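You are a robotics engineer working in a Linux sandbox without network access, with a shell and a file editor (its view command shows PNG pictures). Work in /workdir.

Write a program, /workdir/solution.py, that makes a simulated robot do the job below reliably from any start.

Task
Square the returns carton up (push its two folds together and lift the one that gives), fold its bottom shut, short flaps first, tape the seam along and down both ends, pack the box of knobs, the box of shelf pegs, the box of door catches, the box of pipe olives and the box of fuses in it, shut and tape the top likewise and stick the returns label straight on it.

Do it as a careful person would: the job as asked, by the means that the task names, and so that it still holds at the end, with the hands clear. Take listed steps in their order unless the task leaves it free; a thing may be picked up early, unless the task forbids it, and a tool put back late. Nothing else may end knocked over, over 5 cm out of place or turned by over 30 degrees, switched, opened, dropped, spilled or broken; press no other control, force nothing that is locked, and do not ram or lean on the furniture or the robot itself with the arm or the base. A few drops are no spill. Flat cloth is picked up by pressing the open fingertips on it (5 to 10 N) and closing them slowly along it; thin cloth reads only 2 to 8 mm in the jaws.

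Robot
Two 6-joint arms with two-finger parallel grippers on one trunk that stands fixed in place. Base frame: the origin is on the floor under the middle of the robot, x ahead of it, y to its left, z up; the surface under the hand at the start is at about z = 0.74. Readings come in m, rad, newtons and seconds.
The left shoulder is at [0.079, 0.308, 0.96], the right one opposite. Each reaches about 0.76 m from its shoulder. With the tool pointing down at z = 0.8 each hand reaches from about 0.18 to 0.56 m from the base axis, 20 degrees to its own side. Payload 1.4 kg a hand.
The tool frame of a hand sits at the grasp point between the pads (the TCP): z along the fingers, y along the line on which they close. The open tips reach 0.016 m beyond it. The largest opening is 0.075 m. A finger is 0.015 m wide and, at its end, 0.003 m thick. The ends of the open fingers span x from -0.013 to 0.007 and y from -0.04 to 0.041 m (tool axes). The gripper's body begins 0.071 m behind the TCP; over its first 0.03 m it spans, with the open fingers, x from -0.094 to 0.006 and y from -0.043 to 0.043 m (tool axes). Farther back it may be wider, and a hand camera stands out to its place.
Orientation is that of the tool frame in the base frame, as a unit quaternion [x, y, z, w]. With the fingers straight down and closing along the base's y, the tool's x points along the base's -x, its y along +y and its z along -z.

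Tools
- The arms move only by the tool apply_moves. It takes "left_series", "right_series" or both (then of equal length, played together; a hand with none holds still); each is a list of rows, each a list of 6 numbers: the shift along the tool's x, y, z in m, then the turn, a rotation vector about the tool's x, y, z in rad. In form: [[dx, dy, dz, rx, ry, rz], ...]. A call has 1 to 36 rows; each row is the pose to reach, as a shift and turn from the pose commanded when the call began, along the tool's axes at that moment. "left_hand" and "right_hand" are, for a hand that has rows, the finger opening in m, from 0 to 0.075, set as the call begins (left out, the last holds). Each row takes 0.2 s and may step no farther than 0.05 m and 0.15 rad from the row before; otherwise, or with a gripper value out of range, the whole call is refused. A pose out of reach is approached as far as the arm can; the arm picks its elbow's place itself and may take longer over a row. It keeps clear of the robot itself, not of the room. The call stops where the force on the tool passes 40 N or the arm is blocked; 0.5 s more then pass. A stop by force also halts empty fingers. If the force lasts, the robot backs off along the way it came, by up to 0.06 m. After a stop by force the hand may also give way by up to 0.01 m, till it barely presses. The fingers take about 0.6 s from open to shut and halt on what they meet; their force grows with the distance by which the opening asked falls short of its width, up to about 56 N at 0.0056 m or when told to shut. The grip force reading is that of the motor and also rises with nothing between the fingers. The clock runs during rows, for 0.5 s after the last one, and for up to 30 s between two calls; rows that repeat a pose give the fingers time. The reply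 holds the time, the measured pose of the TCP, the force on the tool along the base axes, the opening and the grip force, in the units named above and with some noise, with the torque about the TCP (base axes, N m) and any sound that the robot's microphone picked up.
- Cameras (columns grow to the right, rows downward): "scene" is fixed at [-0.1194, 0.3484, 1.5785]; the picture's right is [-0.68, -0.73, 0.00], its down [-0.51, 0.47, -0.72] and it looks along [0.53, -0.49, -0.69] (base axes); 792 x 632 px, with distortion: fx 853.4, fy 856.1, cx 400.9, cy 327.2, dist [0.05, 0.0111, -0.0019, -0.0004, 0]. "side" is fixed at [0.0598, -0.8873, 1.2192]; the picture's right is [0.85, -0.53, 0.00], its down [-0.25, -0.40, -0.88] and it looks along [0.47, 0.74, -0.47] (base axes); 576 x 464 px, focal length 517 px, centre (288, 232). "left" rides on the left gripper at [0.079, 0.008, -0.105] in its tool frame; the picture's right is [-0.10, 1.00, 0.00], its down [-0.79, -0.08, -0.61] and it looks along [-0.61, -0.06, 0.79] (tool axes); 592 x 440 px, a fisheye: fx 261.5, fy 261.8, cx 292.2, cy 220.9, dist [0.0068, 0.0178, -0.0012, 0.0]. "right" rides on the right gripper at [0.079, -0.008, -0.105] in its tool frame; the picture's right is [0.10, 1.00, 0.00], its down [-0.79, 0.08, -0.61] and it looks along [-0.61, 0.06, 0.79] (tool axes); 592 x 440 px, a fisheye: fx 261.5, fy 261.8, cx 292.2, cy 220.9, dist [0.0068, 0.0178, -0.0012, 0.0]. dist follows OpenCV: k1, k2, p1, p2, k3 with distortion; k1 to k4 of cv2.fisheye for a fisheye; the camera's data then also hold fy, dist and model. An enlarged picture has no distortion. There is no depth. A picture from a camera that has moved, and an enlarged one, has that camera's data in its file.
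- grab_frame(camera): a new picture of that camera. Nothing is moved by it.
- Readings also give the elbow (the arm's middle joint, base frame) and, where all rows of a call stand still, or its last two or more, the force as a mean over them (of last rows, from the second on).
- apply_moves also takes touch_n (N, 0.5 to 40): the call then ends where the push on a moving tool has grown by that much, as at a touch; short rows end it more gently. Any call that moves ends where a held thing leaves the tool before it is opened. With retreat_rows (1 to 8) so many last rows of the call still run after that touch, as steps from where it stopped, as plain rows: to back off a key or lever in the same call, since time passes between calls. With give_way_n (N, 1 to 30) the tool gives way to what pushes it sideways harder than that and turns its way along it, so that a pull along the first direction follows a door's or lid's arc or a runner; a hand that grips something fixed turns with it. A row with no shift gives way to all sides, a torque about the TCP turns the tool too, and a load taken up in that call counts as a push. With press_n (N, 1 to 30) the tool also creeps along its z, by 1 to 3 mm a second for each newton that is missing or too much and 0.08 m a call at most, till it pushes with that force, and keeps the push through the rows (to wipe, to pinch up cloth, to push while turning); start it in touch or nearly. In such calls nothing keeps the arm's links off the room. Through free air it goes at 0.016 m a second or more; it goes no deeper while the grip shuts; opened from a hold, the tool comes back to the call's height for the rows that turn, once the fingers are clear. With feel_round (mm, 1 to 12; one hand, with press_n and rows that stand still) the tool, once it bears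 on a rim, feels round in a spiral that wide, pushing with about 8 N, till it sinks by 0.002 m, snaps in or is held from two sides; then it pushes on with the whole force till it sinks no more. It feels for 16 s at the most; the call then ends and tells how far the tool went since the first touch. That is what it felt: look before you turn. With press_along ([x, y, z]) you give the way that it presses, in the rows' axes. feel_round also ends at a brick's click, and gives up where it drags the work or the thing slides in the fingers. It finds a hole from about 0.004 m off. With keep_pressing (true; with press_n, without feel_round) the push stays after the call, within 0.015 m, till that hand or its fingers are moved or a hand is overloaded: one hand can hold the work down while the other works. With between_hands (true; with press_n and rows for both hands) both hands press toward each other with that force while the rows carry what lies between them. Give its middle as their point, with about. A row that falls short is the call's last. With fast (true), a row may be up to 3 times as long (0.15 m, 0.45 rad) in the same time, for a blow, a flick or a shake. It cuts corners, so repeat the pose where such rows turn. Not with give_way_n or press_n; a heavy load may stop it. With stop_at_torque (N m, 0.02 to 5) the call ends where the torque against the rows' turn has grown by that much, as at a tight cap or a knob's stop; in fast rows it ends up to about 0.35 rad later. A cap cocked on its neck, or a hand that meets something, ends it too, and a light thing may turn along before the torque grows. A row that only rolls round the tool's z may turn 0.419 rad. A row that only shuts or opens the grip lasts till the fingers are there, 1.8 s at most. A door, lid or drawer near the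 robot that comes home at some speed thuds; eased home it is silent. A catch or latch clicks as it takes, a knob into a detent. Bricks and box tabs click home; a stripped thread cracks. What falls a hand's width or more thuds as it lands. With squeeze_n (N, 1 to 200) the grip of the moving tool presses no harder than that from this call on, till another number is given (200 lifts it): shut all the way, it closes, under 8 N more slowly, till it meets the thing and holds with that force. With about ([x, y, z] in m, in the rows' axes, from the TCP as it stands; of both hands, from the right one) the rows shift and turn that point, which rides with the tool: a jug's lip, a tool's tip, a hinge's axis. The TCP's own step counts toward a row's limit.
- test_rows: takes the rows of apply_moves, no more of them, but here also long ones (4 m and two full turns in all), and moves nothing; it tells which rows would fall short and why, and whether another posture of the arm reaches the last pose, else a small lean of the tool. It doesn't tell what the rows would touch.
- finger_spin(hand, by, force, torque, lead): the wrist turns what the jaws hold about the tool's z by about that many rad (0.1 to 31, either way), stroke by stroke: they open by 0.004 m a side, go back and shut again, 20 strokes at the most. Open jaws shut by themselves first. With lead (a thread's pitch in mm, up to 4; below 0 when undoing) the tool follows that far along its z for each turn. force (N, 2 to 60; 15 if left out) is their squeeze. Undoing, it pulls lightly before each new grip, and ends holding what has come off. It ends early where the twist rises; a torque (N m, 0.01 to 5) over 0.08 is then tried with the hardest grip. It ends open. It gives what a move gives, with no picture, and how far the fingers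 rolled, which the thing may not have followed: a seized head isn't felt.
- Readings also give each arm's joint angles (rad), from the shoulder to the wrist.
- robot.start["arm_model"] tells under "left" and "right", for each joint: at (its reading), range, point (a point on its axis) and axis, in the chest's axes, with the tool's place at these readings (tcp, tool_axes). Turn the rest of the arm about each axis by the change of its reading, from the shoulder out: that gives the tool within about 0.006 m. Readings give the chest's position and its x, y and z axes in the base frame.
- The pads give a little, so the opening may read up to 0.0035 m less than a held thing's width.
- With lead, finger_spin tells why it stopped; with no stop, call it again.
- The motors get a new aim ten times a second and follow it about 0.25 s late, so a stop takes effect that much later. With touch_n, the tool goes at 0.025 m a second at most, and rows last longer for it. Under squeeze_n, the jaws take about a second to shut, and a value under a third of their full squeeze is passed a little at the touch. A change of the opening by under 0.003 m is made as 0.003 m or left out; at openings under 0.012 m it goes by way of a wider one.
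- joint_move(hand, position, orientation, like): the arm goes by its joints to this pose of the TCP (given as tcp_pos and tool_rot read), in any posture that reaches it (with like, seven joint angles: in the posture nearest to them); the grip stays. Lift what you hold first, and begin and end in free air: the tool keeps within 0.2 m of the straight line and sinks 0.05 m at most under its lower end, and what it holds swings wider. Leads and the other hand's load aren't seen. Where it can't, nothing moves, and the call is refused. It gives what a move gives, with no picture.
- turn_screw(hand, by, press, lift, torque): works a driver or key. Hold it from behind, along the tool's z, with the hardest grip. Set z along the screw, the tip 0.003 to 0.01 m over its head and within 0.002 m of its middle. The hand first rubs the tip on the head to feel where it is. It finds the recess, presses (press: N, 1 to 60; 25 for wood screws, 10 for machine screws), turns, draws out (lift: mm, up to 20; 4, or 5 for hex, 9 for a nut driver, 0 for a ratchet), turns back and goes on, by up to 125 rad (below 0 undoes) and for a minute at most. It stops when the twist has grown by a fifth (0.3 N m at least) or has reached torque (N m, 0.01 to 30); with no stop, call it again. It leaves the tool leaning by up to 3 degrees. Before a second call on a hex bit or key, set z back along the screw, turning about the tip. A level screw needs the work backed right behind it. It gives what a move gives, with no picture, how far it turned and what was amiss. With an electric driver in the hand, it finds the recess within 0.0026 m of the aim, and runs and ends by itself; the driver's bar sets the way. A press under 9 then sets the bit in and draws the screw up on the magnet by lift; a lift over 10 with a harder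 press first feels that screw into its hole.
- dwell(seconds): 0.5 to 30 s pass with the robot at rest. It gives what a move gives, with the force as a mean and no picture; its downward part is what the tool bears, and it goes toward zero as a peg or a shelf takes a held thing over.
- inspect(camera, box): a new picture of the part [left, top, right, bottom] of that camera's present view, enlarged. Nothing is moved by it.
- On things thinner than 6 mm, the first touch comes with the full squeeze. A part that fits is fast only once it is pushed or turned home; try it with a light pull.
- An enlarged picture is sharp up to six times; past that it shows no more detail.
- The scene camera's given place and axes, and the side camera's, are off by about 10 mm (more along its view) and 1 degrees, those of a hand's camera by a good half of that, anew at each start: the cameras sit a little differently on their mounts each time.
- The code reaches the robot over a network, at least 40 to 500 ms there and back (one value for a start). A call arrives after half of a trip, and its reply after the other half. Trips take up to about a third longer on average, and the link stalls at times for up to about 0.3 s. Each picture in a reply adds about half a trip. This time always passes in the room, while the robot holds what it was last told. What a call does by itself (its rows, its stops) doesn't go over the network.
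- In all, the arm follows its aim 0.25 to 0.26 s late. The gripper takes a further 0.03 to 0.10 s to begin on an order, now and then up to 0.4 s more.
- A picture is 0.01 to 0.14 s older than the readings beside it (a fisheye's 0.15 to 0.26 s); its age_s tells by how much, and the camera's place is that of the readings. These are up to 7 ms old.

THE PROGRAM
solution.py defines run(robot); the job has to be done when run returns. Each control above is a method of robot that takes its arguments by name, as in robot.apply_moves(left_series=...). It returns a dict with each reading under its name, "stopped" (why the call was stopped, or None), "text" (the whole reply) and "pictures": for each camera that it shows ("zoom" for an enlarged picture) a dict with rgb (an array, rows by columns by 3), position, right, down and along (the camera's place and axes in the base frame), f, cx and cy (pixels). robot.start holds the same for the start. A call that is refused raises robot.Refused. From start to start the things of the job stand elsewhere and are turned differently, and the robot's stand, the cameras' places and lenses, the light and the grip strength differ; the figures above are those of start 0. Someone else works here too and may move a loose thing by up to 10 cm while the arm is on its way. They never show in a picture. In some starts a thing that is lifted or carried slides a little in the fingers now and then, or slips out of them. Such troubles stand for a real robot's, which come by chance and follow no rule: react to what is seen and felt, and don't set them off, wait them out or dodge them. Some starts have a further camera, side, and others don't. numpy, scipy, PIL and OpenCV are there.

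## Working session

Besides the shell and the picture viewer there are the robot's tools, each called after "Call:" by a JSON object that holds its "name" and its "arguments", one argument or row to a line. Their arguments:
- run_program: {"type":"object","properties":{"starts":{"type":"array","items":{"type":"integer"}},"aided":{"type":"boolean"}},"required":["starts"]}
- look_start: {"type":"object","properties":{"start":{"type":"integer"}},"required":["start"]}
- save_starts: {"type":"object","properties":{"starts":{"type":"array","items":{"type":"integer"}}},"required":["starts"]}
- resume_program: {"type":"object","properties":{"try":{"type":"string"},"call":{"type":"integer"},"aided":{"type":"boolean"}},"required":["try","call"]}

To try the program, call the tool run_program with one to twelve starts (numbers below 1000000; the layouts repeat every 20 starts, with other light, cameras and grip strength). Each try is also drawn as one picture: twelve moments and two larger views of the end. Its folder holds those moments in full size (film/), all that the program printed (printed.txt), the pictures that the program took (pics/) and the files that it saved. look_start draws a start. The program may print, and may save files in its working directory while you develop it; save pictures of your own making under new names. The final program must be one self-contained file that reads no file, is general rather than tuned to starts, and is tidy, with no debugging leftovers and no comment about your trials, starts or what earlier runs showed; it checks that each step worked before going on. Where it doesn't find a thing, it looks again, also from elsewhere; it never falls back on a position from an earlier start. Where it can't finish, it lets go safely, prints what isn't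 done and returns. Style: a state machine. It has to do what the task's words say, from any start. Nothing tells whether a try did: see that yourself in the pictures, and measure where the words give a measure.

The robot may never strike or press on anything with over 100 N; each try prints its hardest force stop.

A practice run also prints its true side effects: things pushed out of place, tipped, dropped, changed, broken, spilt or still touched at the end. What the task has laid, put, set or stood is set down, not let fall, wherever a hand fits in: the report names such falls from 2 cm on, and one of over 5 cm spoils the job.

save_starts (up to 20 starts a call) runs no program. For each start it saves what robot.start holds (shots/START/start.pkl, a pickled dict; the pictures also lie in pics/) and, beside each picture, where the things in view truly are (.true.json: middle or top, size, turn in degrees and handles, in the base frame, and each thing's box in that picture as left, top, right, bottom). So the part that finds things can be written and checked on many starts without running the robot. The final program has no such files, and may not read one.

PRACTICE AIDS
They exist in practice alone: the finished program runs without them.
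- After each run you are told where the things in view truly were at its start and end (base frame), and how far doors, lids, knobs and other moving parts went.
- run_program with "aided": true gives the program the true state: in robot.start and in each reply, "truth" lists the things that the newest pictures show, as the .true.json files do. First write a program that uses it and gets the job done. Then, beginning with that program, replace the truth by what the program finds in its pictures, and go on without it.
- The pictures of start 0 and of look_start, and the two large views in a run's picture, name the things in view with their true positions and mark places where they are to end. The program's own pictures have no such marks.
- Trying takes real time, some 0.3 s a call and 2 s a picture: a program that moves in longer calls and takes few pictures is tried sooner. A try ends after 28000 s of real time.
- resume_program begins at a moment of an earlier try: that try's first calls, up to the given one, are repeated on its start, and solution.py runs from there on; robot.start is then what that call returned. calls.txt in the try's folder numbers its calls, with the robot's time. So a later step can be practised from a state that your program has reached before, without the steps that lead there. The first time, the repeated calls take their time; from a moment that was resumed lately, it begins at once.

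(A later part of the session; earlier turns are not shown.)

```bash
cd /workdir && cat src/c_motion.py
```

```text
# ----------------------------------------------------------------------------
# Moving the arms.
# ----------------------------------------------------------------------------
ROW_TIME, ROW_SHIFT, ROW_TURN, ROWS = 0.2, 0.049, 0.148, 36
SIDE = {"left": 1, "right": -1}
PARKED = {hand: pose((0.27, 0.5 * side, 1.0), aimed(0.75 * side, 0.35)) for hand, side in SIDE.items()}


class Slipped(Trouble):
    """A held thing has left the fingers."""


class Path:
    """Poses for a tool, and how it is to push in each: with a force at a point of the tool, and a twist."""

    def __init__(self, poses, force=NOWHERE, point=TIP, twist=NOWHERE):
        self.poses = np.reshape(poses, (-1, 4, 4))
        force = np.broadcast_to(force, (len(self.poses), 3))
        self.wrench = np.hstack([force, twist + np.cross(along(self.poses, point), force)])


class Arm:
    """One arm: where it is, where it is meant to be, and what it holds."""

    def __init__(self, hand, reply):
        self.hand = hand
        self.linkage = AS_READ[hand]
        self.read(reply)
        self.rest()
        self.let_go()

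    def read(self, reply):
        R = Rotation.from_quat(reply[self.hand + "_tool_rot"]).as_matrix()
        self.reported = pose(reply[self.hand + "_tcp_pos"], R)
        self.readings = AS_READ[self.hand].inverse(self.reported)[0]
        self.angles = reply[self.hand + "_joint angles"]
        self.width = reply[self.hand + "_gripper_width"]

    def rest(self):
        """Takes the present posture for the one that is commanded."""
        self.meant = self.sent = self.readings
        self.wrench, self.trend, self.trim = np.zeros((3, 6))

    def take(self, weight, middle, balls=NO_BALLS):
        self.weight, self.middle, self.held = weight, middle, balls

    def let_go(self):
        self.take(0.0, NOWHERE)

    @property
    def joints(self):
        """The readings, less what the joints give under the present load."""
        return self.readings - self.linkage.give * (self.sent - self.readings)

    @property
    def now(self):
        return self.linkage.forward(self.joints)

    @property
    def goal(self):
        return self.linkage.forward(self.meant)

    def balls(self, Q=None, width=None):
        return self.linkage.balls(self.joints if Q is None else Q, self.width if width is None else width, self.held)

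    def bearing(self, poses, wrench):
        """The postures for some poses, and those to command so that the soft joints hold them under load."""
        Q = self.linkage.inverse(poses)[0]
        load = np.concatenate(np.broadcast_arrays(Z, np.cross(along(poses, self.middle), Z)), -1) * self.weight
        return Q, Q + self.linkage.torques(Q, wrench + load) * (1 + self.linkage.give) / STIFFNESS

    def strain(self, poses, loaded):
        """How far commanded postures lie ahead of their poses, as a share of what an arm bears for long."""
        distance, angle = gap(self.linkage.forward(loaded), poses)
        return np.maximum(distance / 0.12, angle / 0.42)

    def commands(self, poses, wrench, brief=False):
        """The postures to command for a row of poses, each joint led by as much as friction holds it back."""
        (Q, loaded), trends = self.bearing(poses, wrench), []
        if not brief:
            loaded = Q + times(1 / np.maximum(self.strain(poses, loaded), 1), loaded - Q)
        for step in np.diff(np.vstack([self.meant, Q]), axis=0):
            self.trend = np.clip(self.trend + step / 0.006, -1, 1)
            trends.append(self.trend)
        self.meant, self.wrench = Q[-1], wrench[-1]
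        return np.clip(loaded + FRICTION_LAG * trends + self.trim, JOINT_LOW, JOINT_HIGH)


class Motion:
    """Plans free ways for the two arms, and turns poses in the base frame into rows."""

    def __init__(self, robot):
        self.robot = robot
        self.arms = {hand: Arm(hand, robot.start) for hand in HANDS}
        self.room = dict(FIXTURES)
        self.heard = []

    def read(self, reply):
        for arm in self.arms.values():
            arm.read(reply)
        self.heard += [sound.strip() for sound in str(reply.get("heard") or "").split(",") if sound]
        self.reply = reply  # DEV
        return reply

    def blocks(self, but=()):
        return [b for name, blocks in self.room.items() if name not in but for b in blocks]

    def rate(self, hand, poses, width=0.0, but=(), solid=(), held=NO_BALLS, wrench=None, **exempt):
        """How well an arm can take each row of poses: about its least gap, in m, or below zero.
        A stretched elbow rates low, since the force readings run wild there."""
        arm = self.arms[hand]
        Q, spare = arm.linkage.inverse(poses)
        if wrench is not None:
            loaded = arm.bearing(poses, wrench)[1]
            spare = np.minimum(spare, 0.05 + np.minimum(loaded - JOINT_LOW, JOINT_HIGH - loaded).min(-1))
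        spare = np.atleast_1d(spare.min(-1))
        score, reached = spare - 1, spare > 0.04
        if reached.any():
            Q = Q.reshape(-1, *Q.shape[-2:])[reached]
            gaps = gaps_of(arm.linkage.balls(Q, width, held), [*self.blocks(but), *solid], **exempt)
            gaps = np.minimum(gaps, 0.0025 + 0.07 * np.maximum(Q[..., 2] - STRETCHED, 0))
            score[reached] = np.minimum(gaps.min(-1), 0.08 * spare[reached])
        return score

    def move(self, paths, speed=0.1, turn=0.7, grip=None, hold=0, brief=False, **options):
        """Takes each hand of paths through its poses, all in step, and sets the grips that are named."""
        paths = {hand: path if isinstance(path, Path) else Path(path) for hand, path in paths.items()}
        count = max([len(path.poses) for path in paths.values()] + [1])
        ways, lengths = {}, np.zeros(count)
        for hand in {*paths, *(grip or ())}:
            arm = self.arms[hand]
            poses, wrench = arm.goal[None], arm.wrench[None]
            if hand in paths:
                poses, wrench = np.concatenate([poses, paths[hand].poses]), np.vstack([wrench, paths[hand].wrench])
            index = np.minimum(np.arange(count + 1), len(poses) - 1)
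            ways[hand] = poses[index], wrench[index]
            told = arm.linkage.forward(arm.bearing(*ways[hand])[1])
            distance, angle = gap(told[:-1], told[1:])
            lengths = np.max([lengths, distance / (speed * ROW_TIME), angle / (turn * ROW_TIME)], 0)
        marks = np.concatenate([[0], np.cumsum(lengths + 1e-6)])
        stops = [0] + [marks[i + 1] for i in range(count) if i == count - 1 or lengths[i:i + 2].max() > 1]
        rows = np.concatenate([np.linspace(a, b, math.ceil(b - a) + 1)[1:] for a, b in zip(stops, stops[1:])])
        place = np.interp(np.pad(rows, (0, hold), "edge"), marks, np.arange(count + 1))
        i = np.minimum(place.astype(int), count - 1)
        s = place - i
        self.send({hand: self.arms[hand].commands(between(poses[i], poses[i + 1], s),
                                                  wrench[i] + times(s, wrench[i + 1] - wrench[i]), brief)
                   for hand, (poses, wrench) in ways.items()}, grip, **options)

    def send(self, postures, grip=None, **options):
        """Plays rows of postures, with more of them between those that lie too far apart."""
        postures = {hand: np.vstack([self.arms[hand].sent, Q]) for hand, Q in postures.items()}
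        while True:
            poses = {hand: AS_READ[hand].forward(Q) for hand, Q in postures.items()}
            steps = [np.maximum(*np.divide(gap(T[:-1], T[1:]), [[ROW_SHIFT], [ROW_TURN]])) for T in poses.values()]
            long = np.flatnonzero(np.max(steps, 0) > 1)
            if not len(long):
                break
            postures = {hand: np.insert(Q, long + 1, (Q[long] + Q[long + 1]) / 2, 0) for hand, Q in postures.items()}
        call = {hand + "_hand": float(np.clip(width, 0, OPEN)) for hand, width in (grip or {}).items()}
        first = 0
        while first < len(steps[0]):
            rows = {hand: inv(T[first]) @ T[first + 1:first + 1 + ROWS] for hand, T in poses.items()}
            wide = np.max([gap(S, pose())[1] for S in rows.values()], 0) > 2.6
            n = int(np.argmax(wide)) if wide.any() else len(wide)
            for hand, S in rows.items():
                call[hand + "_series"] = np.hstack([origin(S), rotvec(S[:, :3, :3])])[:n].round(6).tolist()
            reply = self.read(self.robot.apply_moves(**call, **options))
            first, call = first + n, {}
            for hand, Q in postures.items():
                self.arms[hand].sent = Q[first]
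            self.trace(postures, first == len(steps[0]))  # DEV
            self.check(reply, postures)

    def check(self, reply, hands):
        """Raises Trouble if a call was cut short, with the commanded poses known again."""
        short = [key for key in reply if key.startswith(("left hand", "right hand"))]
        if not reply["stopped"] and not short:
            return
        for hand in sorted(HANDS, key=lambda hand: hand in hands):
            self.anchor(self.arms[hand])
        why = reply["stopped"] or short[0]
        raise (Slipped if "left the tool" in why else Trouble)(why.split(";")[0])

    def anchor(self, arm):
        """Commands an arm to stay where it is."""
        arm.rest()
        turn = Rotation.from_matrix(arm.reported[:3, :3]).as_quat()
        try:
            self.read(self.robot.joint_move(hand=arm.hand, position=origin(arm.reported).tolist(),
                                            orientation=turn.tolist(), like=arm.angles))
        except self.robot.Refused:
            arm.rest()

    def grip(self, widths, hold=2, **options):
        self.move({}, grip=widths, hold=hold, **options)

    def off_course(self, hand):
        arm = self.arms[hand]
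        return origin(arm.now) - origin(arm.goal)

    def settle(self, *hands, within=0.002):
        """Takes up what the joints' friction has left of the way to the poses that are meant.
        A hand that is farther off has met something, and is left as it is."""
        for most in (0.014, 0.022, 0.022):
            postures = {}
            for arm in map(self.arms.get, hands):
                distance, angle = gap(arm.now, arm.goal)
                if within < max(distance, 0.1 * angle) < most:
                    left = np.clip(arm.linkage.step(arm.meant, nudge_between(arm.now, arm.goal)), -0.06, 0.06)
                    trend = np.where(np.abs(left) > 0.002, np.sign(left), arm.trend)
                    arm.trim = arm.trim + np.where(trend * arm.trend > 0, left, 0)
                    arm.trend = trend
                    postures[arm.hand] = arm.commands(arm.goal[None], arm.wrench[None]).repeat(2, 0)
            if not postures:
                return
            self.send(postures)
            hands, within = list(postures), 1.4 * within

    def way(self, hand, T, width, other, margin):
        """Postures along a free way to a pose, with the other arm in the posture given, if any; or None."""
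        arm, solid = self.arms[hand], self.blocks()
        partner = None if other is None else self.arms[OTHER[hand]].balls(other)
        goal = np.clip(arm.linkage.inverse(T)[0], JOINT_LOW, JOINT_HIGH)
        if gaps_of(arm.balls(goal, width), [], other=partner) < 0.002:
            return None

        def gaps(Q):
            """Besides the gaps: the wrist stays ahead of the shoulder, and the elbow bent."""
            out = dot(arm.linkage.chain(Q)[0][..., 4, :] - SHOULDER[hand], heading(Q[..., 0]))
            return np.min([out - 0.03, 0.1 * (Q[..., 2] - STRETCHED), gaps_of(arm.balls(Q, width), solid, other=partner)], 0)

        return route(arm.meant, goal, gaps, margin)

    def ways(self, goals, widths, margin):
        """A free way for each hand, if they go one after the other; or None."""
        orders = [list(goals), list(goals)[::-1]][:len(goals)]
        for order, margin in [(order, m) for m in (margin, margin / 2, margin / 5) for order in orders]:
            ways, other = {}, self.arms[OTHER[order[0]]].joints
            for hand in order:
                ways[hand] = self.way(hand, goals[hand], widths[hand], other, margin)
                if ways[hand] is None:
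                    break
                other = ways[hand][-1]
            else:
                return ways
        for hand in goals: note("  no way", hand, origin(self.arms[hand].now).round(2), origin(goals[hand]).round(2), "other", origin(self.arms[OTHER[hand]].now).round(2), [(n, round(float(gaps_of(self.arms[hand].balls(Q, widths[hand]), b)), 3)) for Q in (self.arms[hand].meant, self.arms[hand].linkage.inverse(goals[hand])[0]) for n, b in self.room.items() if gaps_of(self.arms[hand].balls(Q, widths[hand]), b) < 0.01], [round(float(gaps_of(self.arms[hand].balls(Q, widths[hand]), [], other=self.arms[OTHER[hand]].balls())), 3) for Q in (self.arms[hand].meant, self.arms[hand].linkage.inverse(goals[hand])[0])])  # DEV
        return None

    def travel(self, goals, grip=None, margin=0.025, speed=0.23):
        """Goes to poses through free air, round whatever is in the way: both arms at once where they can."""
        grip = grip or {}
        widths = {hand: max(self.arms[hand].width, grip.get(hand, 0)) for hand in goals}
        ways = self.ways(goals, widths, margin)
        if ways is None and len(goals) == 2 and goals is not PARKED:
            self.travel(PARKED)
            ways = self.ways(goals, widths, margin)
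        if ways is None:
            raise Trouble("an arm finds no free way")
        turns = [{hand: Q} for hand, Q in ways.items()]
        if len(ways) == 2:
            count = max(map(len, ways.values()))
            both = {hand: ndimage.zoom(Q, (count / len(Q), 1), order=1, mode="nearest") for hand, Q in ways.items()}
            left, right = (self.arms[hand].balls(both[hand], widths[hand]) for hand in HANDS)
            if off_balls(*left, *right).min() > margin:
                turns = [both]
        for postures in turns:
            for hand in postures:
                self.arms[hand].trim = np.zeros(6)
            self.move({hand: self.arms[hand].linkage.forward(Q) for hand, Q in postures.items()}, speed, 0.68,
                      {hand: grip[hand] for hand in postures if hand in grip}, hold=1)

    def calls(self):  # DEV
        return getattr(self.robot, "_n", 1) - 1 + getattr(self, "base", 0)  # DEV

    def trace(self, hands, last):  # DEV
        reply = self.reply  # DEV
        s = f"[{self.calls()}] t={reply['time_s']:.1f}"  # DEV
        for h in sorted(hands):  # DEV
            arm = self.arms[h]  # DEV
            e = (origin(arm.now) - origin(arm.goal)) * 1000 * last  # DEV
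            a = deg(gap(arm.now, arm.goal)[1]) * last  # DEV
            s += f" {h[0]} p={(origin(arm.now) * 1000).round().astype(int).tolist()} e={e.round().astype(int).tolist()} a={a:.0f}{' q=%.2f/%.2f' % (arm.readings[2], arm.sent[2]) if arm.readings[2] < 0.85 else ''} F={np.round(reply[h + '_force']).astype(int).tolist()} w={arm.width * 1000:.0f}{'/%.0f' % reply[h + '_gripper_force'] if reply[h + '_gripper_force'] > 3 and arm.width > 0.0009 else ''}".replace(", ", ",")  # DEV
        s += "".join(f" | {k}: {v}" for k, v in reply.items() if v and not k.startswith(("left_", "right_", "chest", "text", "time_s", "pictures", "truth", "arm_model", "stops so", "stopped in")) and "joints allow" not in k)  # DEV
        note("   ", s[:300])  # DEV
```

```bash
cd /workdir && cat tmp/s2.py && cat mock.py | head -120 && cat allmock.sh
```

```text
from rv import *
import time
run,start,name=sys.argv[1:4]
f=sorted(glob.glob(f'{rundir(run,start)}/cp_*_{name}.pkl'))[0]
job=revive(pickle.load(open(f,'rb'))['job'],R0())
out=[]
import rv; rv.note=lambda *a: out.append(a)
for b in list(job.room):
    if b in BOXES or b==LABEL: del job.room[b]
c=job.carton;z=origin(c.T)[2];print(name,origin(c.T),job.table,job.eyes.errors[SPAN['left']][:3].round(3),job.eyes.errors[SPAN['right']][:3].round(3))
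for yaw in eval(sys.argv[4]):
    print('yaw',yaw)
    for x in eval(sys.argv[5]):
        row=[]
        for y in eval(sys.argv[6]):
            s=job.plan_taping(c.placed(lying(x,y,z,rad(yaw))))[0];a=out[-1]
            row.append('%5.0f(%3.0f %3.0f %3.0f %3.0f)'%tuple(1000*np.maximum([s,a[3],*[float(t.split()[1]) for t in a[4:]]],-.099)))
        print(' ',x,*row,flush=True)
"""Planning dry run with fake vision: python3 mock.py START... (uses src/)"""
import sys,os,glob,time,traceback
sys.path.insert(0,'/workdir')
import devlib as D
exec(''.join(open(f).read() for f in sorted(glob.glob('/workdir/src/*.py'))))
LEFT=[.33,.23,.31,.33,.28,.32,.27,.39,.29,.37,.32,.42,.22,.37,.28,.32,.32,.40,.33,.32]
class Refused(Exception): pass
class Robot:
    Refused=Refused
    def __init__(s,i): s.start=D.start(i);s._n=1;s.t=0;s.pics=0
    def dwell(s,seconds): s.t+=seconds
    def apply_moves(s,**k):
        n=max(len(k.get(h+'_series',[])) for h in HANDS);assert 0<n<=36;s._n+=1;s.t+=0.2*n+0.8
        for h in HANDS:
            if h+'_hand' in k:
                w=k[h+'_hand'];assert 0<=w<=0.075;s.job.arms[h].width=w if w>0 else s.job.between
        return {'stopped':None,'time_s':s.t}
class Mock(Job):
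    between=0.0004
    def read(s,r):
        s.reply=r
        for a in s.arms.values():
            a.readings=(a.meant+a.linkage.give*a.sent)/(1+a.linkage.give)
            spare=np.minimum(a.meant-JOINT_LOW,JOINT_HIGH-a.meant).min()
            if spare<0.0: note('!!! limit',a.hand,a.meant.round(2))
        s.heard+=['snap','rip']
        return r
    def move(s,paths,*a,**k):
        for h,p in paths.items():
            P=p.poses if isinstance(p,Path) else np.reshape(p,(-1,4,4));m=s.arms[h].linkage.inverse(P)[1].min()
            if m<0.0: note('!!! REACH',h,round(m,2),traceback.extract_stack()[-2].name,traceback.extract_stack()[-2].lineno)
        return Job.move(s,paths,*a,**k)
    def trace(s,*a): pass
    def show(s,*a): pass
    def checkpoint(s):
        note(f'=== {s.state.name} t={s.robot.t:.0f} calls {s.robot._n} pics {s.robot.pics} cpu {time.time()-s.t0:.0f}');return s.state.name in STOP
    def survey(s):
        T=D.truth(s.i);c=T['returns carton'];R=rot(Z,rad(c['yaw']))@rot(X,SHUT)
        s.eyes.expect(Carton(pose(vec(*c['centre'][:2],0.7436)+R@heading(FLAT)*0.085,R),FLAT),np.zeros(15))
        g=GUNS[s.i];front=g['table'][0][0];left=LEFT[s.i]
        s.table=(front,0.9),(left-1.18,left)
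        s.room['card']=g['card'] or [block(lying(front+0.45,-0.38,TABLE,0)@pose(R=rot(Y,rad(12)))@pose((0.1,0,0.16)),0.2,0.46,0.36)]
        for n in BOXES:
            t=T['box of '+n];s.enter(n,Box(n).placed(lying(*t['centre'],rad(t['yaw']))))
        t=T['returns label'];s.enter(LABEL,Label().placed(lying(*t['centre'],rad(t['yaw']+90))))
        s.enter(GUN,Gun().placed(g['gun']));s.robot.t+=45;s.robot.pics+=18
        rng=np.random.default_rng(s.i+int(os.environ.get('SEED',0))*100)
        for h in HANDS:
            C=arm_covariance(h)
            if 'SEED' in os.environ: E=pickle.load(open('/workdir/tmp/errors.pkl','rb'));s.eyes.errors[SPAN[h]]=rng.multivariate_normal(E.mean(0),1.7*np.cov(E.T));note('errors',h,(s.eyes.errors[SPAN[h]][[0,8,9,10]]*(1000,57,57,57)).round(1))
            else: s.eyes.errors[SPAN[h]]+=C[0]/C[0,0]*float(os.environ.get('SHIFT',0))
        s.eyes.correct_arms()
    def watch(s,hands=HANDS,shapes=None): s.robot.pics+=3
    def confirm(s,n,h): s.robot.pics+=3;return True
    def grasp(s,hand,name,grip,*a,**k):
        s.between=np.abs(axis(grip,1))@(2*s.things[name].bounds()[0][1]);Job.grasp(s,hand,name,grip,*a,**k);s.between=0.0004
    def pinch(s,h): s.between=0.003;Job.pinch(s,h);s.between=0.0004
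    def check_packed(s,n): s.look_inside.__func__ and s.face('right',corners(s.things[n].placed(s.carton.T@s.packed[n]).blocks())[1::2],Z,0.97);s.robot.pics+=1
    def hanging(s): pass
    def gauge_gun(s): s.robot.pics+=3
    def check_tape(s):
        for h,p,n in(('right',vec(0,0,LID),Z),('right',vec(END,0,0.03),X),('left',vec(-END,0,0.03),-X)): s.face(h,at(s.carton.T,p)[None],along(s.carton.T,n),0.7)
        return True
    def check_label(s,side): pass
    def gauge_label(s):
        s.face("right", at(s.label_place(s.label_plan[1]), vec((-0.03, 0.01, 0.05), 0, 0.06)), Z, 0.92);s.arms['left'].let_go()
        e=origin(s.arms['right'].goal@HAND_CAMERA)-origin(s.label_place(s.label_plan[1]));note('  label eye',norm(e).round(2),unit(e)[2].round(2));return pose()
    def recover(s):
        tb=traceback.extract_tb(sys.exc_info()[2]);print(' > '.join(f.name for f in tb[1:]));pickle.dump(plain(s),open('fail.pkl','wb'))
        s.tries[s.state]=99
GUNS=pickle.load(open('/workdir/tmp/guns.pkl','rb'))
TRIES=4
def main():
    global STOP
    STOP=os.environ.get('STOP','').split()
    for i in map(int,sys.argv[1:]):
        os.makedirs(f'/workdir/tmp/mock/{i}',exist_ok=True);os.chdir(f'/workdir/tmp/mock/{i}');os.system('rm -f trace.txt')
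        r=Robot(i);j=Mock(r);r.job=j;j.i=i;j.t0=time.time();print(i,end=' ')
        try: j.run()
        except Exception: print(traceback.format_exc()[-600:])
        import resource;print('   mem',resource.getrusage(0).ru_maxrss//1000) if i%10==9 else 0;sys.stdout.flush()

def plot(j,extra=(),S=520):
    im=np.full((int(.75*S),int(1.0*S),3),255,np.uint8)
    def px(P): return np.stack([(0.45-P[...,1])*S,(0.85-P[...,0])*S],-1).round().astype(np.int32)
    def poly(b,c,fill=False):
        h=cv2.convexHull(px(corners([b])))
        cv2.fillConvexPoly(im,h,c) if fill else cv2.polylines(im,[h],True,c,1,cv2.LINE_AA)
    (f,_),(r,l)=j.table;poly(block(pose(((f+.9)/2,(r+l)/2,0)),.9-f,l-r,1),(225,240,250),True)
    for h in HANDS: cv2.circle(im,tuple(px(SHOULDER[h]).tolist()),int(.48*S),(170,170,170),1)
    col={'knobs':(160,0,130),'shelf pegs':(0,150,0),'door catches':(0,120,255),'pipe olives':(220,80,0),'fuses':(0,200,220)}
    for n,B in j.room.items():
        if n in FIXTURES: continue
        for b in B: poly(b,col.get(n,(80,80,80)),n in col)
    for b,c in extra: poly(b,c)
    cv2.putText(im,str(j.i),(5,20),0,.7,(0,0,0),2);return im
if __name__=='__main__': main()
#!/bin/bash
cd /workdir; export OMP_NUM_THREADS=1 OPENBLAS_NUM_THREADS=1
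(python3 mock.py $(seq 0 9) > tmp/s_a.txt 2>&1 & python3 mock.py $(seq 10 19) > tmp/s_b.txt 2>&1; wait); cat tmp/s_a.txt tmp/s_b.txt | grep -v "^Not done" | cut -c1-200
```

```bash
cd /workdir && cat src/i_boxes.py
```

```text
# ----------------------------------------------------------------------------
# The small boxes: out of the way first, into the carton later.
# ----------------------------------------------------------------------------
ANY_LEAN, UPRIGHT = rad([0, 15, 28, 37, 44, 50, 55]), rad([0, 6, 12])
BITE = 0.018

# Three boxes go side by side and two on top of them, all in the middle of the carton, where the short
# flaps don't reach. For each: its place across the carton, the box under it, and the hand's lean off the wall.
STOWAGE = {"knobs": (0.051, None, rad(12)), "shelf pegs": (-0.003, None, 0.0), "door catches": (-0.054, None, rad(-13)),
           "pipe olives": (0.044, "knobs", rad(7)), "fuses": (-0.046, "door catches", rad(-8))}


def box_grips(box, leans, lengthwise=False, skews=(0,), stretch=(0,)):
    """Tool poses in a box's frame, the skews that they are taken with, and the opening for them.
    A stretched grip takes the box nearer to its top and to the end that faces the hand."""
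    yaw, lean, roll, skew, stretch = choices(vec(0, math.pi) + lengthwise * SHUT, leans, (0, math.pi), skews, stretch)
    keep = (((lean > 0) | (roll == 0)) & ((lean > 0.7) | (stretch == 0)))[:, 0]
    corner = (box.size[int(lengthwise)] * np.cos(skew) - box.size[1 - lengthwise] * np.abs(np.sin(skew))) / 2
    back = np.minimum(stretch, 1) * (corner - 0.011) + 0.015 * np.maximum(stretch - 1, 0)
    p = times(box.size[2] / 2 - BITE + 0.006 * np.minimum(stretch, 1) + TIP[2] * np.cos(lean), Z) - times(back, heading(yaw))
    return pose(p, aimed(yaw, lean, roll))[keep], skew[keep], min(OPEN, box.size[1 - lengthwise] + 0.026)


def lean_of(T):
    return np.arccos(np.clip(-T[..., 2, 2], -1, 1))


class Boxing(Surveying):
    def rate_grips(self, hand, name, poses, opening, but=(), solid=()):
        """How well a hand can come down on a box in each of some poses."""
        return self.rate(hand, chained(hovering(poses, 0.06), poses), opening, ("table", name, *but),
                         [*solid, *self.load()], touched=self.room["table"])

    def ways_to_pick(self, hand, name, leans, plain=False):
        """The best few ways for a hand to take a box, as (score, grip, opening, skew)."""
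        box, ways = self.things[name], []
        for lengthwise in (False, True)[:1 if plain or box.size[0] > 0.066 else 2]:
            grips, skews, opening = box_grips(box, leans, lengthwise, rad([0, -12, 12] + [-24, 24] * (not lengthwise)),
                                              np.linspace(0, 2, 5))
            room = self.rate_grips(hand, name, box.T @ pose(R=rot(Z, skews)) @ grips, opening)
            cost = lean_of(grips) + 3 * np.abs(skews) + 3 * lengthwise + 60 * norm(origin(grips)[..., :2])
            score = np.minimum(room, 0.012) - 0.003 * cost[:, 0] + self.whim(len(room))
            ways += [(score[k], grips[k, 0], opening, skews[k, 0]) for k in np.flatnonzero(room > 0.001)]
        return sorted(ways, key=lambda way: -way[0])

    def out_of_reach(self, name):
        return not any(self.ways_to_pick(hand, name, ANY_LEAN) for hand in HANDS)

    def reach_of(self, hand, name, places, leans, **room):
        """How well a hand could take a box from each of some places."""
        grips, _, opening = box_grips(self.things[name], leans)
        poses = (places[:, None, None] @ grips).reshape(-1, 1, 4, 4)
        return self.rate_grips(hand, name, poses, opening, **room).reshape(len(places), len(grips)).max(1)

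    def spots(self, name, margin, but, also=()):
        """Free places on the table for a box."""
        box, ((front, _), (right, left)) = self.things[name], self.table
        x, y, yaw = choices(np.arange(front + 0.03, 0.7, 0.02), np.arange(max(right, -0.6), left, 0.02), rad(np.arange(0, 180, 30)))
        places = lying(x, y, origin(box.T)[2], yaw)[:, 0]
        gun = [(T, half + 0.04) for T, half in self.room[GUN]]
        places = places[self.room_at(box, places, but, [*also, *gun]) > margin]
        return np.random.default_rng(0).permutation(places)[:900]

    def ranks(self, name, places, **room):
        """For a box at each of some places: 3 if the right hand can take it upright, 2 if it can by leaning,
        1 if only the left hand can, else 0."""
        ranks = np.zeros(len(places))
        for rank, hand, leans in ((3, "right", UPRIGHT[:2]), (2, "right", ANY_LEAN[1:]), (1, "left", ANY_LEAN)):
            left = np.flatnonzero(ranks == 0)
            ranks[left[self.reach_of(hand, name, places[left], leans, **room) > 0.006]] = rank
        return ranks

    def plan_shuttle(self, name, places, worth):
        """The best way to take a box to one of some places with one hand, as (score, hand, way, place)."""
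        places, worth = places[worth > 0], worth[worth > 0] - 0.01 * gap(places[worth > 0], self.things[name].T)[0]
        places, worth = np.concatenate([places, places @ pose(R=rot(Z, math.pi))]), np.tile(worth, 2)
        plans = [(-1, None, None, None)]
        for hand in HANDS * bool(len(places)):
            for way in self.ways_to_pick(hand, name, ANY_LEAN)[:8]:
                room = self.rate_grips(hand, name, (places @ way[1])[:, None], way[2])
                score = np.where(room > 0.003, 3 * way[0] + np.minimum(room, 0.015) + worth + 0.2, -1)
                plans.append((score.max(), hand, way, places[np.argmax(score)]))
        return max(plans, key=lambda plan: plan[0])

    def shuttle(self, name, plan):
        _, hand, (_, grip, opening, skew), place = plan
        note(f"  shuttle {name} by {hand} lean {deg(lean_of(grip)):.0f} skew {deg(skew):.0f} to", origin(place).round(3), deg(yaw_of(axis(place, 0))).round())  # DEV
        self.pick(hand, name, grip, opening, skew)
        self.put(hand, place, opening)

    def sweep(self, name):
        """Pushes a box that neither hand can take toward one of the shoulders, with the flat of the closed fingers."""
        box, plans = self.things[name], []
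        turn, lean, side, far = (v[:, 0] for v in choices(rad(np.arange(-30, 31, 10)), rad([45, 52, 59, 65]), (1, -1), (0.03, 0.06, 0.09)))
        for hand in HANDS:
            yaw = yaw_of(origin(box.T) - SHOULDER[hand]) + turn
            push = times(side, heading(yaw + SHUT))
            places = shifted(box.T @ pose(R=rot(Z, wrap(yaw - yaw_of(axis(box.T, 0)), SHUT))), times(far, push))
            R, ahead = axes(aimed(yaw, lean)[..., 2], x=push), 0.012 * heading(yaw) + (0.013 - box.size[2] / 2) * Z
            start, end = (tip_at(origin(T) + ahead - times(np.abs(along(inv(T), push)) @ box.size / 2 + off, push), R)
                          for T, off in ((box.T, 0.02), (places, 0.007)))
            poses = np.stack([raised(start, 0.055), start, end, raised(shifted(end, -0.015 * push), 0.055)], 1)
            room = self.rate(hand, poses, but=("table", name), touched=self.room["table"])
            free = (self.room_at(box, places, [name]) > 0.015) & (self.room_at(box, between(box.T, places, 0.5), [name]) > 0.008)
            near = np.min([norm(origin(places) - shoulder) for shoulder in SHOULDER.values()], 0)
            score = np.where(free & (room > 0.002), 1 - near + 3 * np.minimum(room, 0.008) + self.whim(len(room)), -1)
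            plans.append((score.max(), hand, poses[np.argmax(score)], places[np.argmax(score)]))
        _, hand, poses, place = plans[best(np.array([plan[0] for plan in plans]), f"reach the {name}")]
        note("  sweep", name, hand, origin(box.T).round(3), origin(place).round(3), axis(poses[0], 2).round(2))  # DEV
        self.approach(hand, poses, 0)
        if not self.confirm(name, hand):
            raise Moved(f"the {name} isn't where it was thought to be")
        poses = shifted(poses, origin(self.things[name].T) - origin(box.T))
        self.move({hand: poses[:2]}, speed=0.07)
        self.settle(hand)
        self.move({hand: poses[2]}, speed=0.04, hold=1)
        self.move({hand: poses[3]}, hold=1)
        self.enter(name, box.placed(place))
        self.confirm(name, hand)

    def loose_boxes(self):
        return [name for name in BOXES if name in self.room]

    def make_room(self, zone, opened, but=()):
        """Moves the boxes out of some blocks, to where they can be taken while the open carton stands as given."""
        def in_the_way(name):
            later = self.ranks(name, self.things[name].T[None], but=["carton", *BOXES], solid=opened.blocks())
            return off_blocks(spread(self.room[name]), zone).min() < 0.004 or not later[0]

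        stuck = []
        for _ in range(3 * len(BOXES)):
            waiting = [name for name in self.loose_boxes() if name not in but and in_the_way(name)]
            if not waiting:
                return
            for margin, name in [(margin, name) for margin in (0.028, 0.016) for name in waiting]:
                places = self.spots(name, margin, [name], zone)
                ranks = self.ranks(name, places, but=["carton"], solid=opened.blocks())
                plan = self.plan_shuttle(name, places, 0.01 * ranks)
                if plan[0] > 0:
                    self.shuttle(name, plan)
                    break
            else:
                far = [name for name in stuck if name in waiting and self.out_of_reach(name)]
                if far:
                    self.sweep(far[0])
                stuck, zone = waiting, zone + [block(self.things[name].T, 0.28, 0.28, 0.2) for name in waiting]
        raise Trouble(f"there is no way to move the {waiting[0]} aside")

    def slot(self, name):
        """Where a box is to lie, in the carton's frame."""
        across, under, _ = STOWAGE[name]
        floor = BOARD / 2 - HINGE[0] + (self.things[under].size[2] if under else 0)
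        return pose((0, across, floor + self.things[name].size[2] / 2))

    def load(self):
        """The blocks of the boxes that are in the carton."""
        return [block(self.carton.T @ T, *self.things[name].size) for name, T in self.packed.items()]

    def lowering(self, name, grip):
        """Rows of tool poses from over the flaps down to a box's place, and how awkward each row is."""
        across, _, lean = STOWAGE[name]
        size, slot = self.things[name].size, self.slot(name)
        half, pitch, outward = choices((0, math.pi), rad(np.linspace(-12, 12, 7)), rad([0, 8, 15]))
        sink = vec(0, 0.27, 0.55, 0.8, 1)
        lift = (size[1] * abs(math.sin(lean)) + size[0] * np.abs(np.sin(pitch))) / 2
        top = HINGE[1] + FLAP + size[2] / 2 + 0.022
        p = vec(0, np.interp(sink, (0, 0.55, 1), (0.3, 0.6, 1)) * across, top + sink * (origin(slot)[2] + lift - top))
        leans = lean * np.interp(sink, (0, 0.55, 1), (0, 0.45, 1)) + outward * np.interp(sink, (0, 0.55), (1, 0))
        return self.carton.T @ pose(p, rot(X, leans) @ rot(Y, pitch) @ rot(Z, half)) @ grip, (np.abs(pitch) + 0.2 * outward)[:, 0]

    def plan_packing(self, name, ways):
        """The best of some ways to take a box such that the right hand can set it in the carton, or None."""
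        plans = []
        for way in ways[:16]:
            poses, awkward = self.lowering(name, way[1])
            room = self.rate("right", poses, self.things[name].size[1], gripped=self.carton.blocks(), but=["carton"])
            score = np.where(room > -0.008, way[0] + np.minimum(room, 0.005) - 0.03 * awkward + 0.1, -1)
            plans.append((score.max(), way, int(np.argmax(score)), room[np.argmax(score)]))
        plan = max(plans, key=lambda plan: plan[0], default=(-1,))
        note("  packing", name, round(plan[0], 4), plan[2:])  # DEV
        return plan[1:3] if plan[0] > 0 else None

    def relay(self, name):
        """Brings a box to where the right hand can take it upright, or at least take it at all."""
        places = self.spots(name, 0.025, [name], [(T, half + 0.02) for T, half in self.room["carton"]])
        ranks = self.ranks(name, places)
        near = norm(origin(places) - SHOULDER["right"])
        within_reach = bool(self.ways_to_pick("right", name, ANY_LEAN))
        plan = self.plan_shuttle(name, places, (ranks > 1 + within_reach) * (0.03 * ranks - 0.05 * np.abs(near - 0.46)))
        if plan[0] > 0:
            self.shuttle(name, plan)
        else:
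            self.make_room([block(self.things[name].T, 0.28, 0.28, 0.2)], self.carton, [name])
            if self.out_of_reach(name):
                self.sweep(name)

    def pack(self, name):
        """Sets one box in its place in the carton."""
        for relays in range(4):
            plan = self.plan_packing(name, self.ways_to_pick("right", name, UPRIGHT, plain=True))
            lies = inv(self.carton.T) @ self.things[name].T
            if self.over_carton(name) and (plan is None or gap(lies, self.slot(name))[0] < 0.015):
                del self.room[name]
                self.packed[name] = lies
                return
            if plan is not None:
                break
            if relays == 3:
                raise Trouble(f"the right hand can't pack the {name}")
            self.relay(name)
        (_, grip, opening, skew), k = plan
        self.pick("right", name, grip, opening, skew)
        self.approach("right", self.lowering(name, grip)[0][k], margin=0.018)
        self.confirm_carton()
        self.check_hold("right")
        poses, width = self.lowering(name, grip)[0][k], self.things[name].size[1]
        self.move({"right": chained(poses[:-1], between(poses[-2], poses[-1], 0.6))})
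        self.settle("right")
        self.move({"right": raised(poses[-1], -0.003)}, speed=0.04, hold=1)
        short = origin(self.arms["right"].now)[2] - origin(poses[-1])[2]
        note(f"  {name} short by {short:.4f}")  # DEV
        if short > 0.016:
            self.move({"right": poses[::-1]})
            raise Trouble(f"the {name} has met something in the carton")
        self.release("right", self.carton.T @ self.slot(name), width + 0.007)
        del self.room[name]
        self.packed[name] = self.slot(name)
        self.move({"right": chained(backed(poses[-1], 0.025), poses[-3::-1])})
        self.check_packed(name)

    def look_inside(self, box):
        """A view of the place in the carton where a box should lie, and what may hide it there."""
        self.face("right", corners(box.blocks())[1::2], Z, 0.97)
        return [self.eyes.take("right")], [*self.carton.blocks(), *self.load()]

    def check_packed(self, name):
        """Sees how a box has come to lie in the carton."""
        box = self.things[name].placed(self.carton.T @ self.packed.pop(name))
        views, hiding = self.look_inside(box)
        fit = self.eyes.refine(box, views, doubt(0.005, 0.08, 0.003, 0.03), hiding, starts=(16, 1))
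        self.show(f"packed {name}", views, fit)  # DEV
        self.packed[name] = inv(self.carton.T) @ (fit.thing.T if fit.share > 0.4 else box.T)
        if fit.share < 0.15:
            self.find(name)

    def over_carton(self, name, margin=0.0):
        x, y, _ = at(inv(self.carton.T), origin(self.things[name].T))
        return max(abs(x) - LENGTH / 2, abs(y) - WIDTH / 2) < margin

    def find(self, name):
        """A box that isn't seen, and was last over the open carton, has gone into it."""
        try:
            super().find(name)
            self.packed.pop(name, None)
        except Trouble:
            if name not in BOXES or self.state is not State.PACK or not self.over_carton(name, 0.03):
                raise
            del self.room[name]
            self.packed.setdefault(name, self.slot(name))
```

```bash
cd /workdir && (./py tmp/s2.py 063 155 BOTTOM_TAPE "(-56,-50,-44)" "(0.40,0.42,0.44,0.46)" "(-0.165,-0.145,-0.125)" > tmp/o1.txt 2>&1 & ./py tmp/s2.py 063 160 TOP_TAPE "(-56,-50,-44)" "(0.43,0.45,0.47,0.49)" "(-0.17,-0.15,-0.13)" > tmp/o2.txt 2>&1; wait); cat tmp/o1.txt tmp/o2.txt; grep -h "^site" runs/063_start*/trace.txt | head -30
```

```text
BOTTOM_TAPE [ 0.43600434 -0.14366574  0.87696775] ((np.float64(0.22500000000000012), 0.9), (np.float64(-0.8700000000000301), np.float64(0.30999999999996986))) [ 0.001 -0.001 -0.004] [-0.002 -0.002 -0.   ]
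yaw -56
  0.4     7( 16  25  16   7)     6( 16  17  17   6)     4( 15  28  16   4)
  0.42     5( 16  16  17   5)     4( 15  27  15   4)   -10( 15  19   8 -10)
  0.44   -11( 19  27  10 -11)   -11( 19  17   8 -11)   -11( 18  28   1 -11)
  0.46   -10( 23  16   0 -10)   -11( 22  27  -1 -11)   -11( 22  17  -6 -11)
yaw -50
  0.4     9(  9  25  22  16)     9(  9  17  17  15)     9(  9  28  20  17)
  0.42    15( 17  16  23  15)    15( 17  28  20  15)    13( 18  20  18  13)
  0.44    16( 23  27  16  17)    15( 23  19  17  15)    15( 22  29  16  15)
  0.46    11( 21  18  19  11)     8( 27  29  17   8)     6( 26  20  19   6)
yaw -44
  0.4    -0( -0  23  18  18)    -5( -5  21  17  17)    -6( -6  18  23  16)
  0.42    15( 15  20  23  17)    11( 11  27  17  16)    11( 11  19  18  17)
  0.44    16( 19  26  22  16)    16( 17  18  18  16)    16( 18  29  21  16)
  0.46    17( 27  17  17  17)    16( 17  28  19  16)    17( 22  20  18  17)
TOP_TAPE [ 0.44959723 -0.14752695  0.79270276] ((np.float64(0.27500000000000013), 0.9), (np.float64(-0.8700000000000301), np.float64(0.30999999999996986))) [ 0.006 -0.002 -0.007] [-0.015 -0.     0.   ]
yaw -56
  0.43    -1( -1  29  19  17)    -1( -1  22  16  10)    -1( -1  26  16   6)
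  0.45     9( 18  19  17   9)     9( 18  31  19   9)     5( 18  23  14   5)
  0.47    10( 28  28  16  10)     8( 23  20  16   8)     2( 19  31  15   2)
  0.49   -10( 32  16   8 -10)    -2( 31  28   7  -2)   -11( 29  19   6 -11)
yaw -50
  0.43   -11(-11  29  21  17)   -11(-11  22  21  17)   -11(-11  22  18  16)
  0.45     6(  6  20  22  18)     6(  6  31  16  16)     6(  6  23  19  17)
  0.47    17( 19  29  20  17)    16( 19  21  19  16)    16( 17  16  16  17)
  0.49    16( 27  18  18  16)    16( 30  30  16  16)    16( 25  22  17  16)
yaw -44
  0.43   -13(-13  28  21  18)   -13(-13  20  16  20)   -13(-13  20  21  17)
  0.45    -2( -2  18  17  19)    -2( -2  31  19  16)    -2( -2  20  18  19)
  0.47    16( 16  28  22  17)    17( 17  21  17  17)    16( 17  16  22  17)
  0.49    16( 19  18  22  16)    16( 22  30  18  16)    16( 22  30  18  16)
site [ 0.47 -0.11  0.74] -48.0 0.052
site [ 0.468 -0.15   0.74 ] -48.0 0.024
site [ 0.47 -0.11  0.74] -48.0 0.052
site [ 0.468 -0.15   0.74 ] -48.0 0.024
site [ 0.435 -0.14   0.74 ] -54.0 0.021
site [ 0.448 -0.155  0.74 ] -54.0 0.0
site [ 0.42 -0.15  0.74] -54.0 0.002
site [ 0.448 -0.155  0.74 ] -54.0 0.0
site [ 0.435 -0.14   0.74 ] -54.0 0.021
site [ 0.448 -0.155  0.74 ] -54.0 0.0
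site [ 0.42 -0.15  0.74] -54.0 0.002
site [ 0.448 -0.155  0.74 ] -54.0 0.0
site [ 0.42 -0.15  0.74] -54.0 0.002
site [ 0.448 -0.155  0.74 ] -54.0 0.0
site [ 0.42 -0.15  0.74] -54.0 0.002
site [ 0.448 -0.155  0.74 ] -54.0 0.0
site [ 0.42 -0.15  0.74] -54.0 0.002
site [ 0.448 -0.155  0.74 ] -54.0 0.0
site [ 0.42 -0.15  0.74] -54.0 0.002
site [ 0.448 -0.155  0.74 ] -54.0 0.0
site [ 0.42 -0.15  0.74] -54.0 0.002
site [ 0.448 -0.155  0.74 ] -54.0 0.0
site [ 0.445 -0.13   0.74 ] -51.0 0.025
site [ 0.448 -0.155  0.74 ] -54.0 0.0
site [ 0.42 -0.15  0.74] -54.0 0.002
site [ 0.448 -0.155  0.74 ] -54.0 0.0
```

```bash
cd /workdir && grep -n "def nudge\|def step" -A12 src/a_geom.py | head -60; grep -n "squeeze\|weight" src/d_things.py; grep -n "^BOXES" -A4 src/*.py; for d in runs/063_start* runs/062_start*; do awk '/^=== (BOTTOM|TOP)_TAPE/{f=1} /^=== (TURN|STOW)/{f=0} f' $d/trace.txt | grep -o " r p=.* w=[0-9]*/[0-9]*" | grep -o "w=[0-9]*/" | sort | uniq -c | awk '{printf "%s:%s ",$2,$1}'; echo $d; done
```

```text
143:def nudged(T, by):
144-    """A pose shifted by three numbers and turned about its origin by three more, all along the base's axes."""
145-    return pose(origin(T) + by[:3], rot(by[3:6]) @ T[..., :3, :3])
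146-
147-
148:def nudge_between(A, B):
149-    return np.concatenate([origin(B) - origin(A), rotvec(B[..., :3, :3] @ np.swapaxes(A[..., :3, :3], -1, -2))], -1)
150-
151-
152-def between(A, B, s):
153-    turn = rotvec((inv(A) @ B)[..., :3, :3])
154-    return pose(origin(A) + times(s, origin(B) - origin(A)), A[..., :3, :3] @ rot(turn, s))
155-
156-
157-def gap(A, B):
158-    """Distance and angle between poses."""
159-    c = (np.sum(A[..., :3, :3] * B[..., :3, :3], (-1, -2)) - 1) / 2
160-    return norm(origin(A) - origin(B)), np.arccos(np.clip(c, -1, 1))
--
265:    def step(self, Q, nudge):
266-        """A small turn of the joints that gives a small shift and turn of the tool, as far as that is cheap."""
267-        weights = vec(1, 1, 1, 0.15, 0.15, 0.15)
268-        J = self.torques(Q, np.diag(weights))
269-        return J.T @ np.linalg.solve(J @ J.T + 0.035 ** 2 * np.eye(6), weights * nudge)
270-
271-    def inverse(self, T):
272-        """Elbow-up readings for a tool pose, and how far (rad) they stay from their limits."""
273-        T = inv(self.base) @ T
274-        cx, cy, cz = np.moveaxis(at(T, -WRIST_TO_TCP), -1, 0)
275-        yaw = np.arctan2(cy, cx)
276-        out = times(np.cos(yaw), T[..., 0, :3]) + times(np.sin(yaw), T[..., 1, :3])
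277-        across = times(np.cos(yaw), T[..., 1, :3]) - times(np.sin(yaw), T[..., 0, :3])
79:    weight, middle, squeeze = 4.0, GUN_MIDDLE, 200
211:    weight, middle, squeeze = 1.0, NOWHERE, 15
src/d_things.py:199:BOXES = {"knobs": ((0.085, 0.045, 0.036), Colour((3, 5.4), (-75, -20), (0.22, 3))),
src/d_things.py-200-         "shelf pegs": ((0.07, 0.045, 0.03), Colour((3, 5.4), (120, 190), (0.24, 3))),
src/d_things.py-201-         "door catches": ((0.09, 0.04, 0.034), Colour((3.3, 5.4), (46, 64), (0.9, 3))),
src/d_things.py-202-         "pipe olives": ((0.06, 0.042, 0.032), Colour((3, 5.4), (220, 255), (0.3, 3))),
src/d_things.py-203-         "fuses": ((0.065, 0.04, 0.028), Colour((3.3, 5.4), (75, 92), (0.9, 3)))}
w=22/:85 runs/063_start141
w=22/:144 runs/063_start146
w=22/:126 runs/063_start150
w=22/:8 w=38/:1 runs/063_start152
w=22/:3 w=3/:2 runs/063_start155
w=22/:18 runs/063_start157
w=22/:117 runs/063_start160
w=22/:80 runs/063_start165
w=22/:41 runs/063_start169
w=22/:43 runs/063_start176
w=22/:88 runs/063_start178
w=15/:24 w=19/:1 w=22/:116 runs/063_start179
w=22/:90 runs/062_start100
w=22/:133 runs/062_start103
w=22/:52 runs/062_start106
runs/062_start109
w=22/:54 w=3/:2 w=38/:1 runs/062_start112
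w=22/:44 runs/062_start113
w=22/:50 runs/062_start121
w=22/:83 runs/062_start124
w=22/:52 runs/062_start125
w=22/:84 runs/062_start128
w=22/:86 runs/062_start131
w=22/:86 runs/062_start134
```

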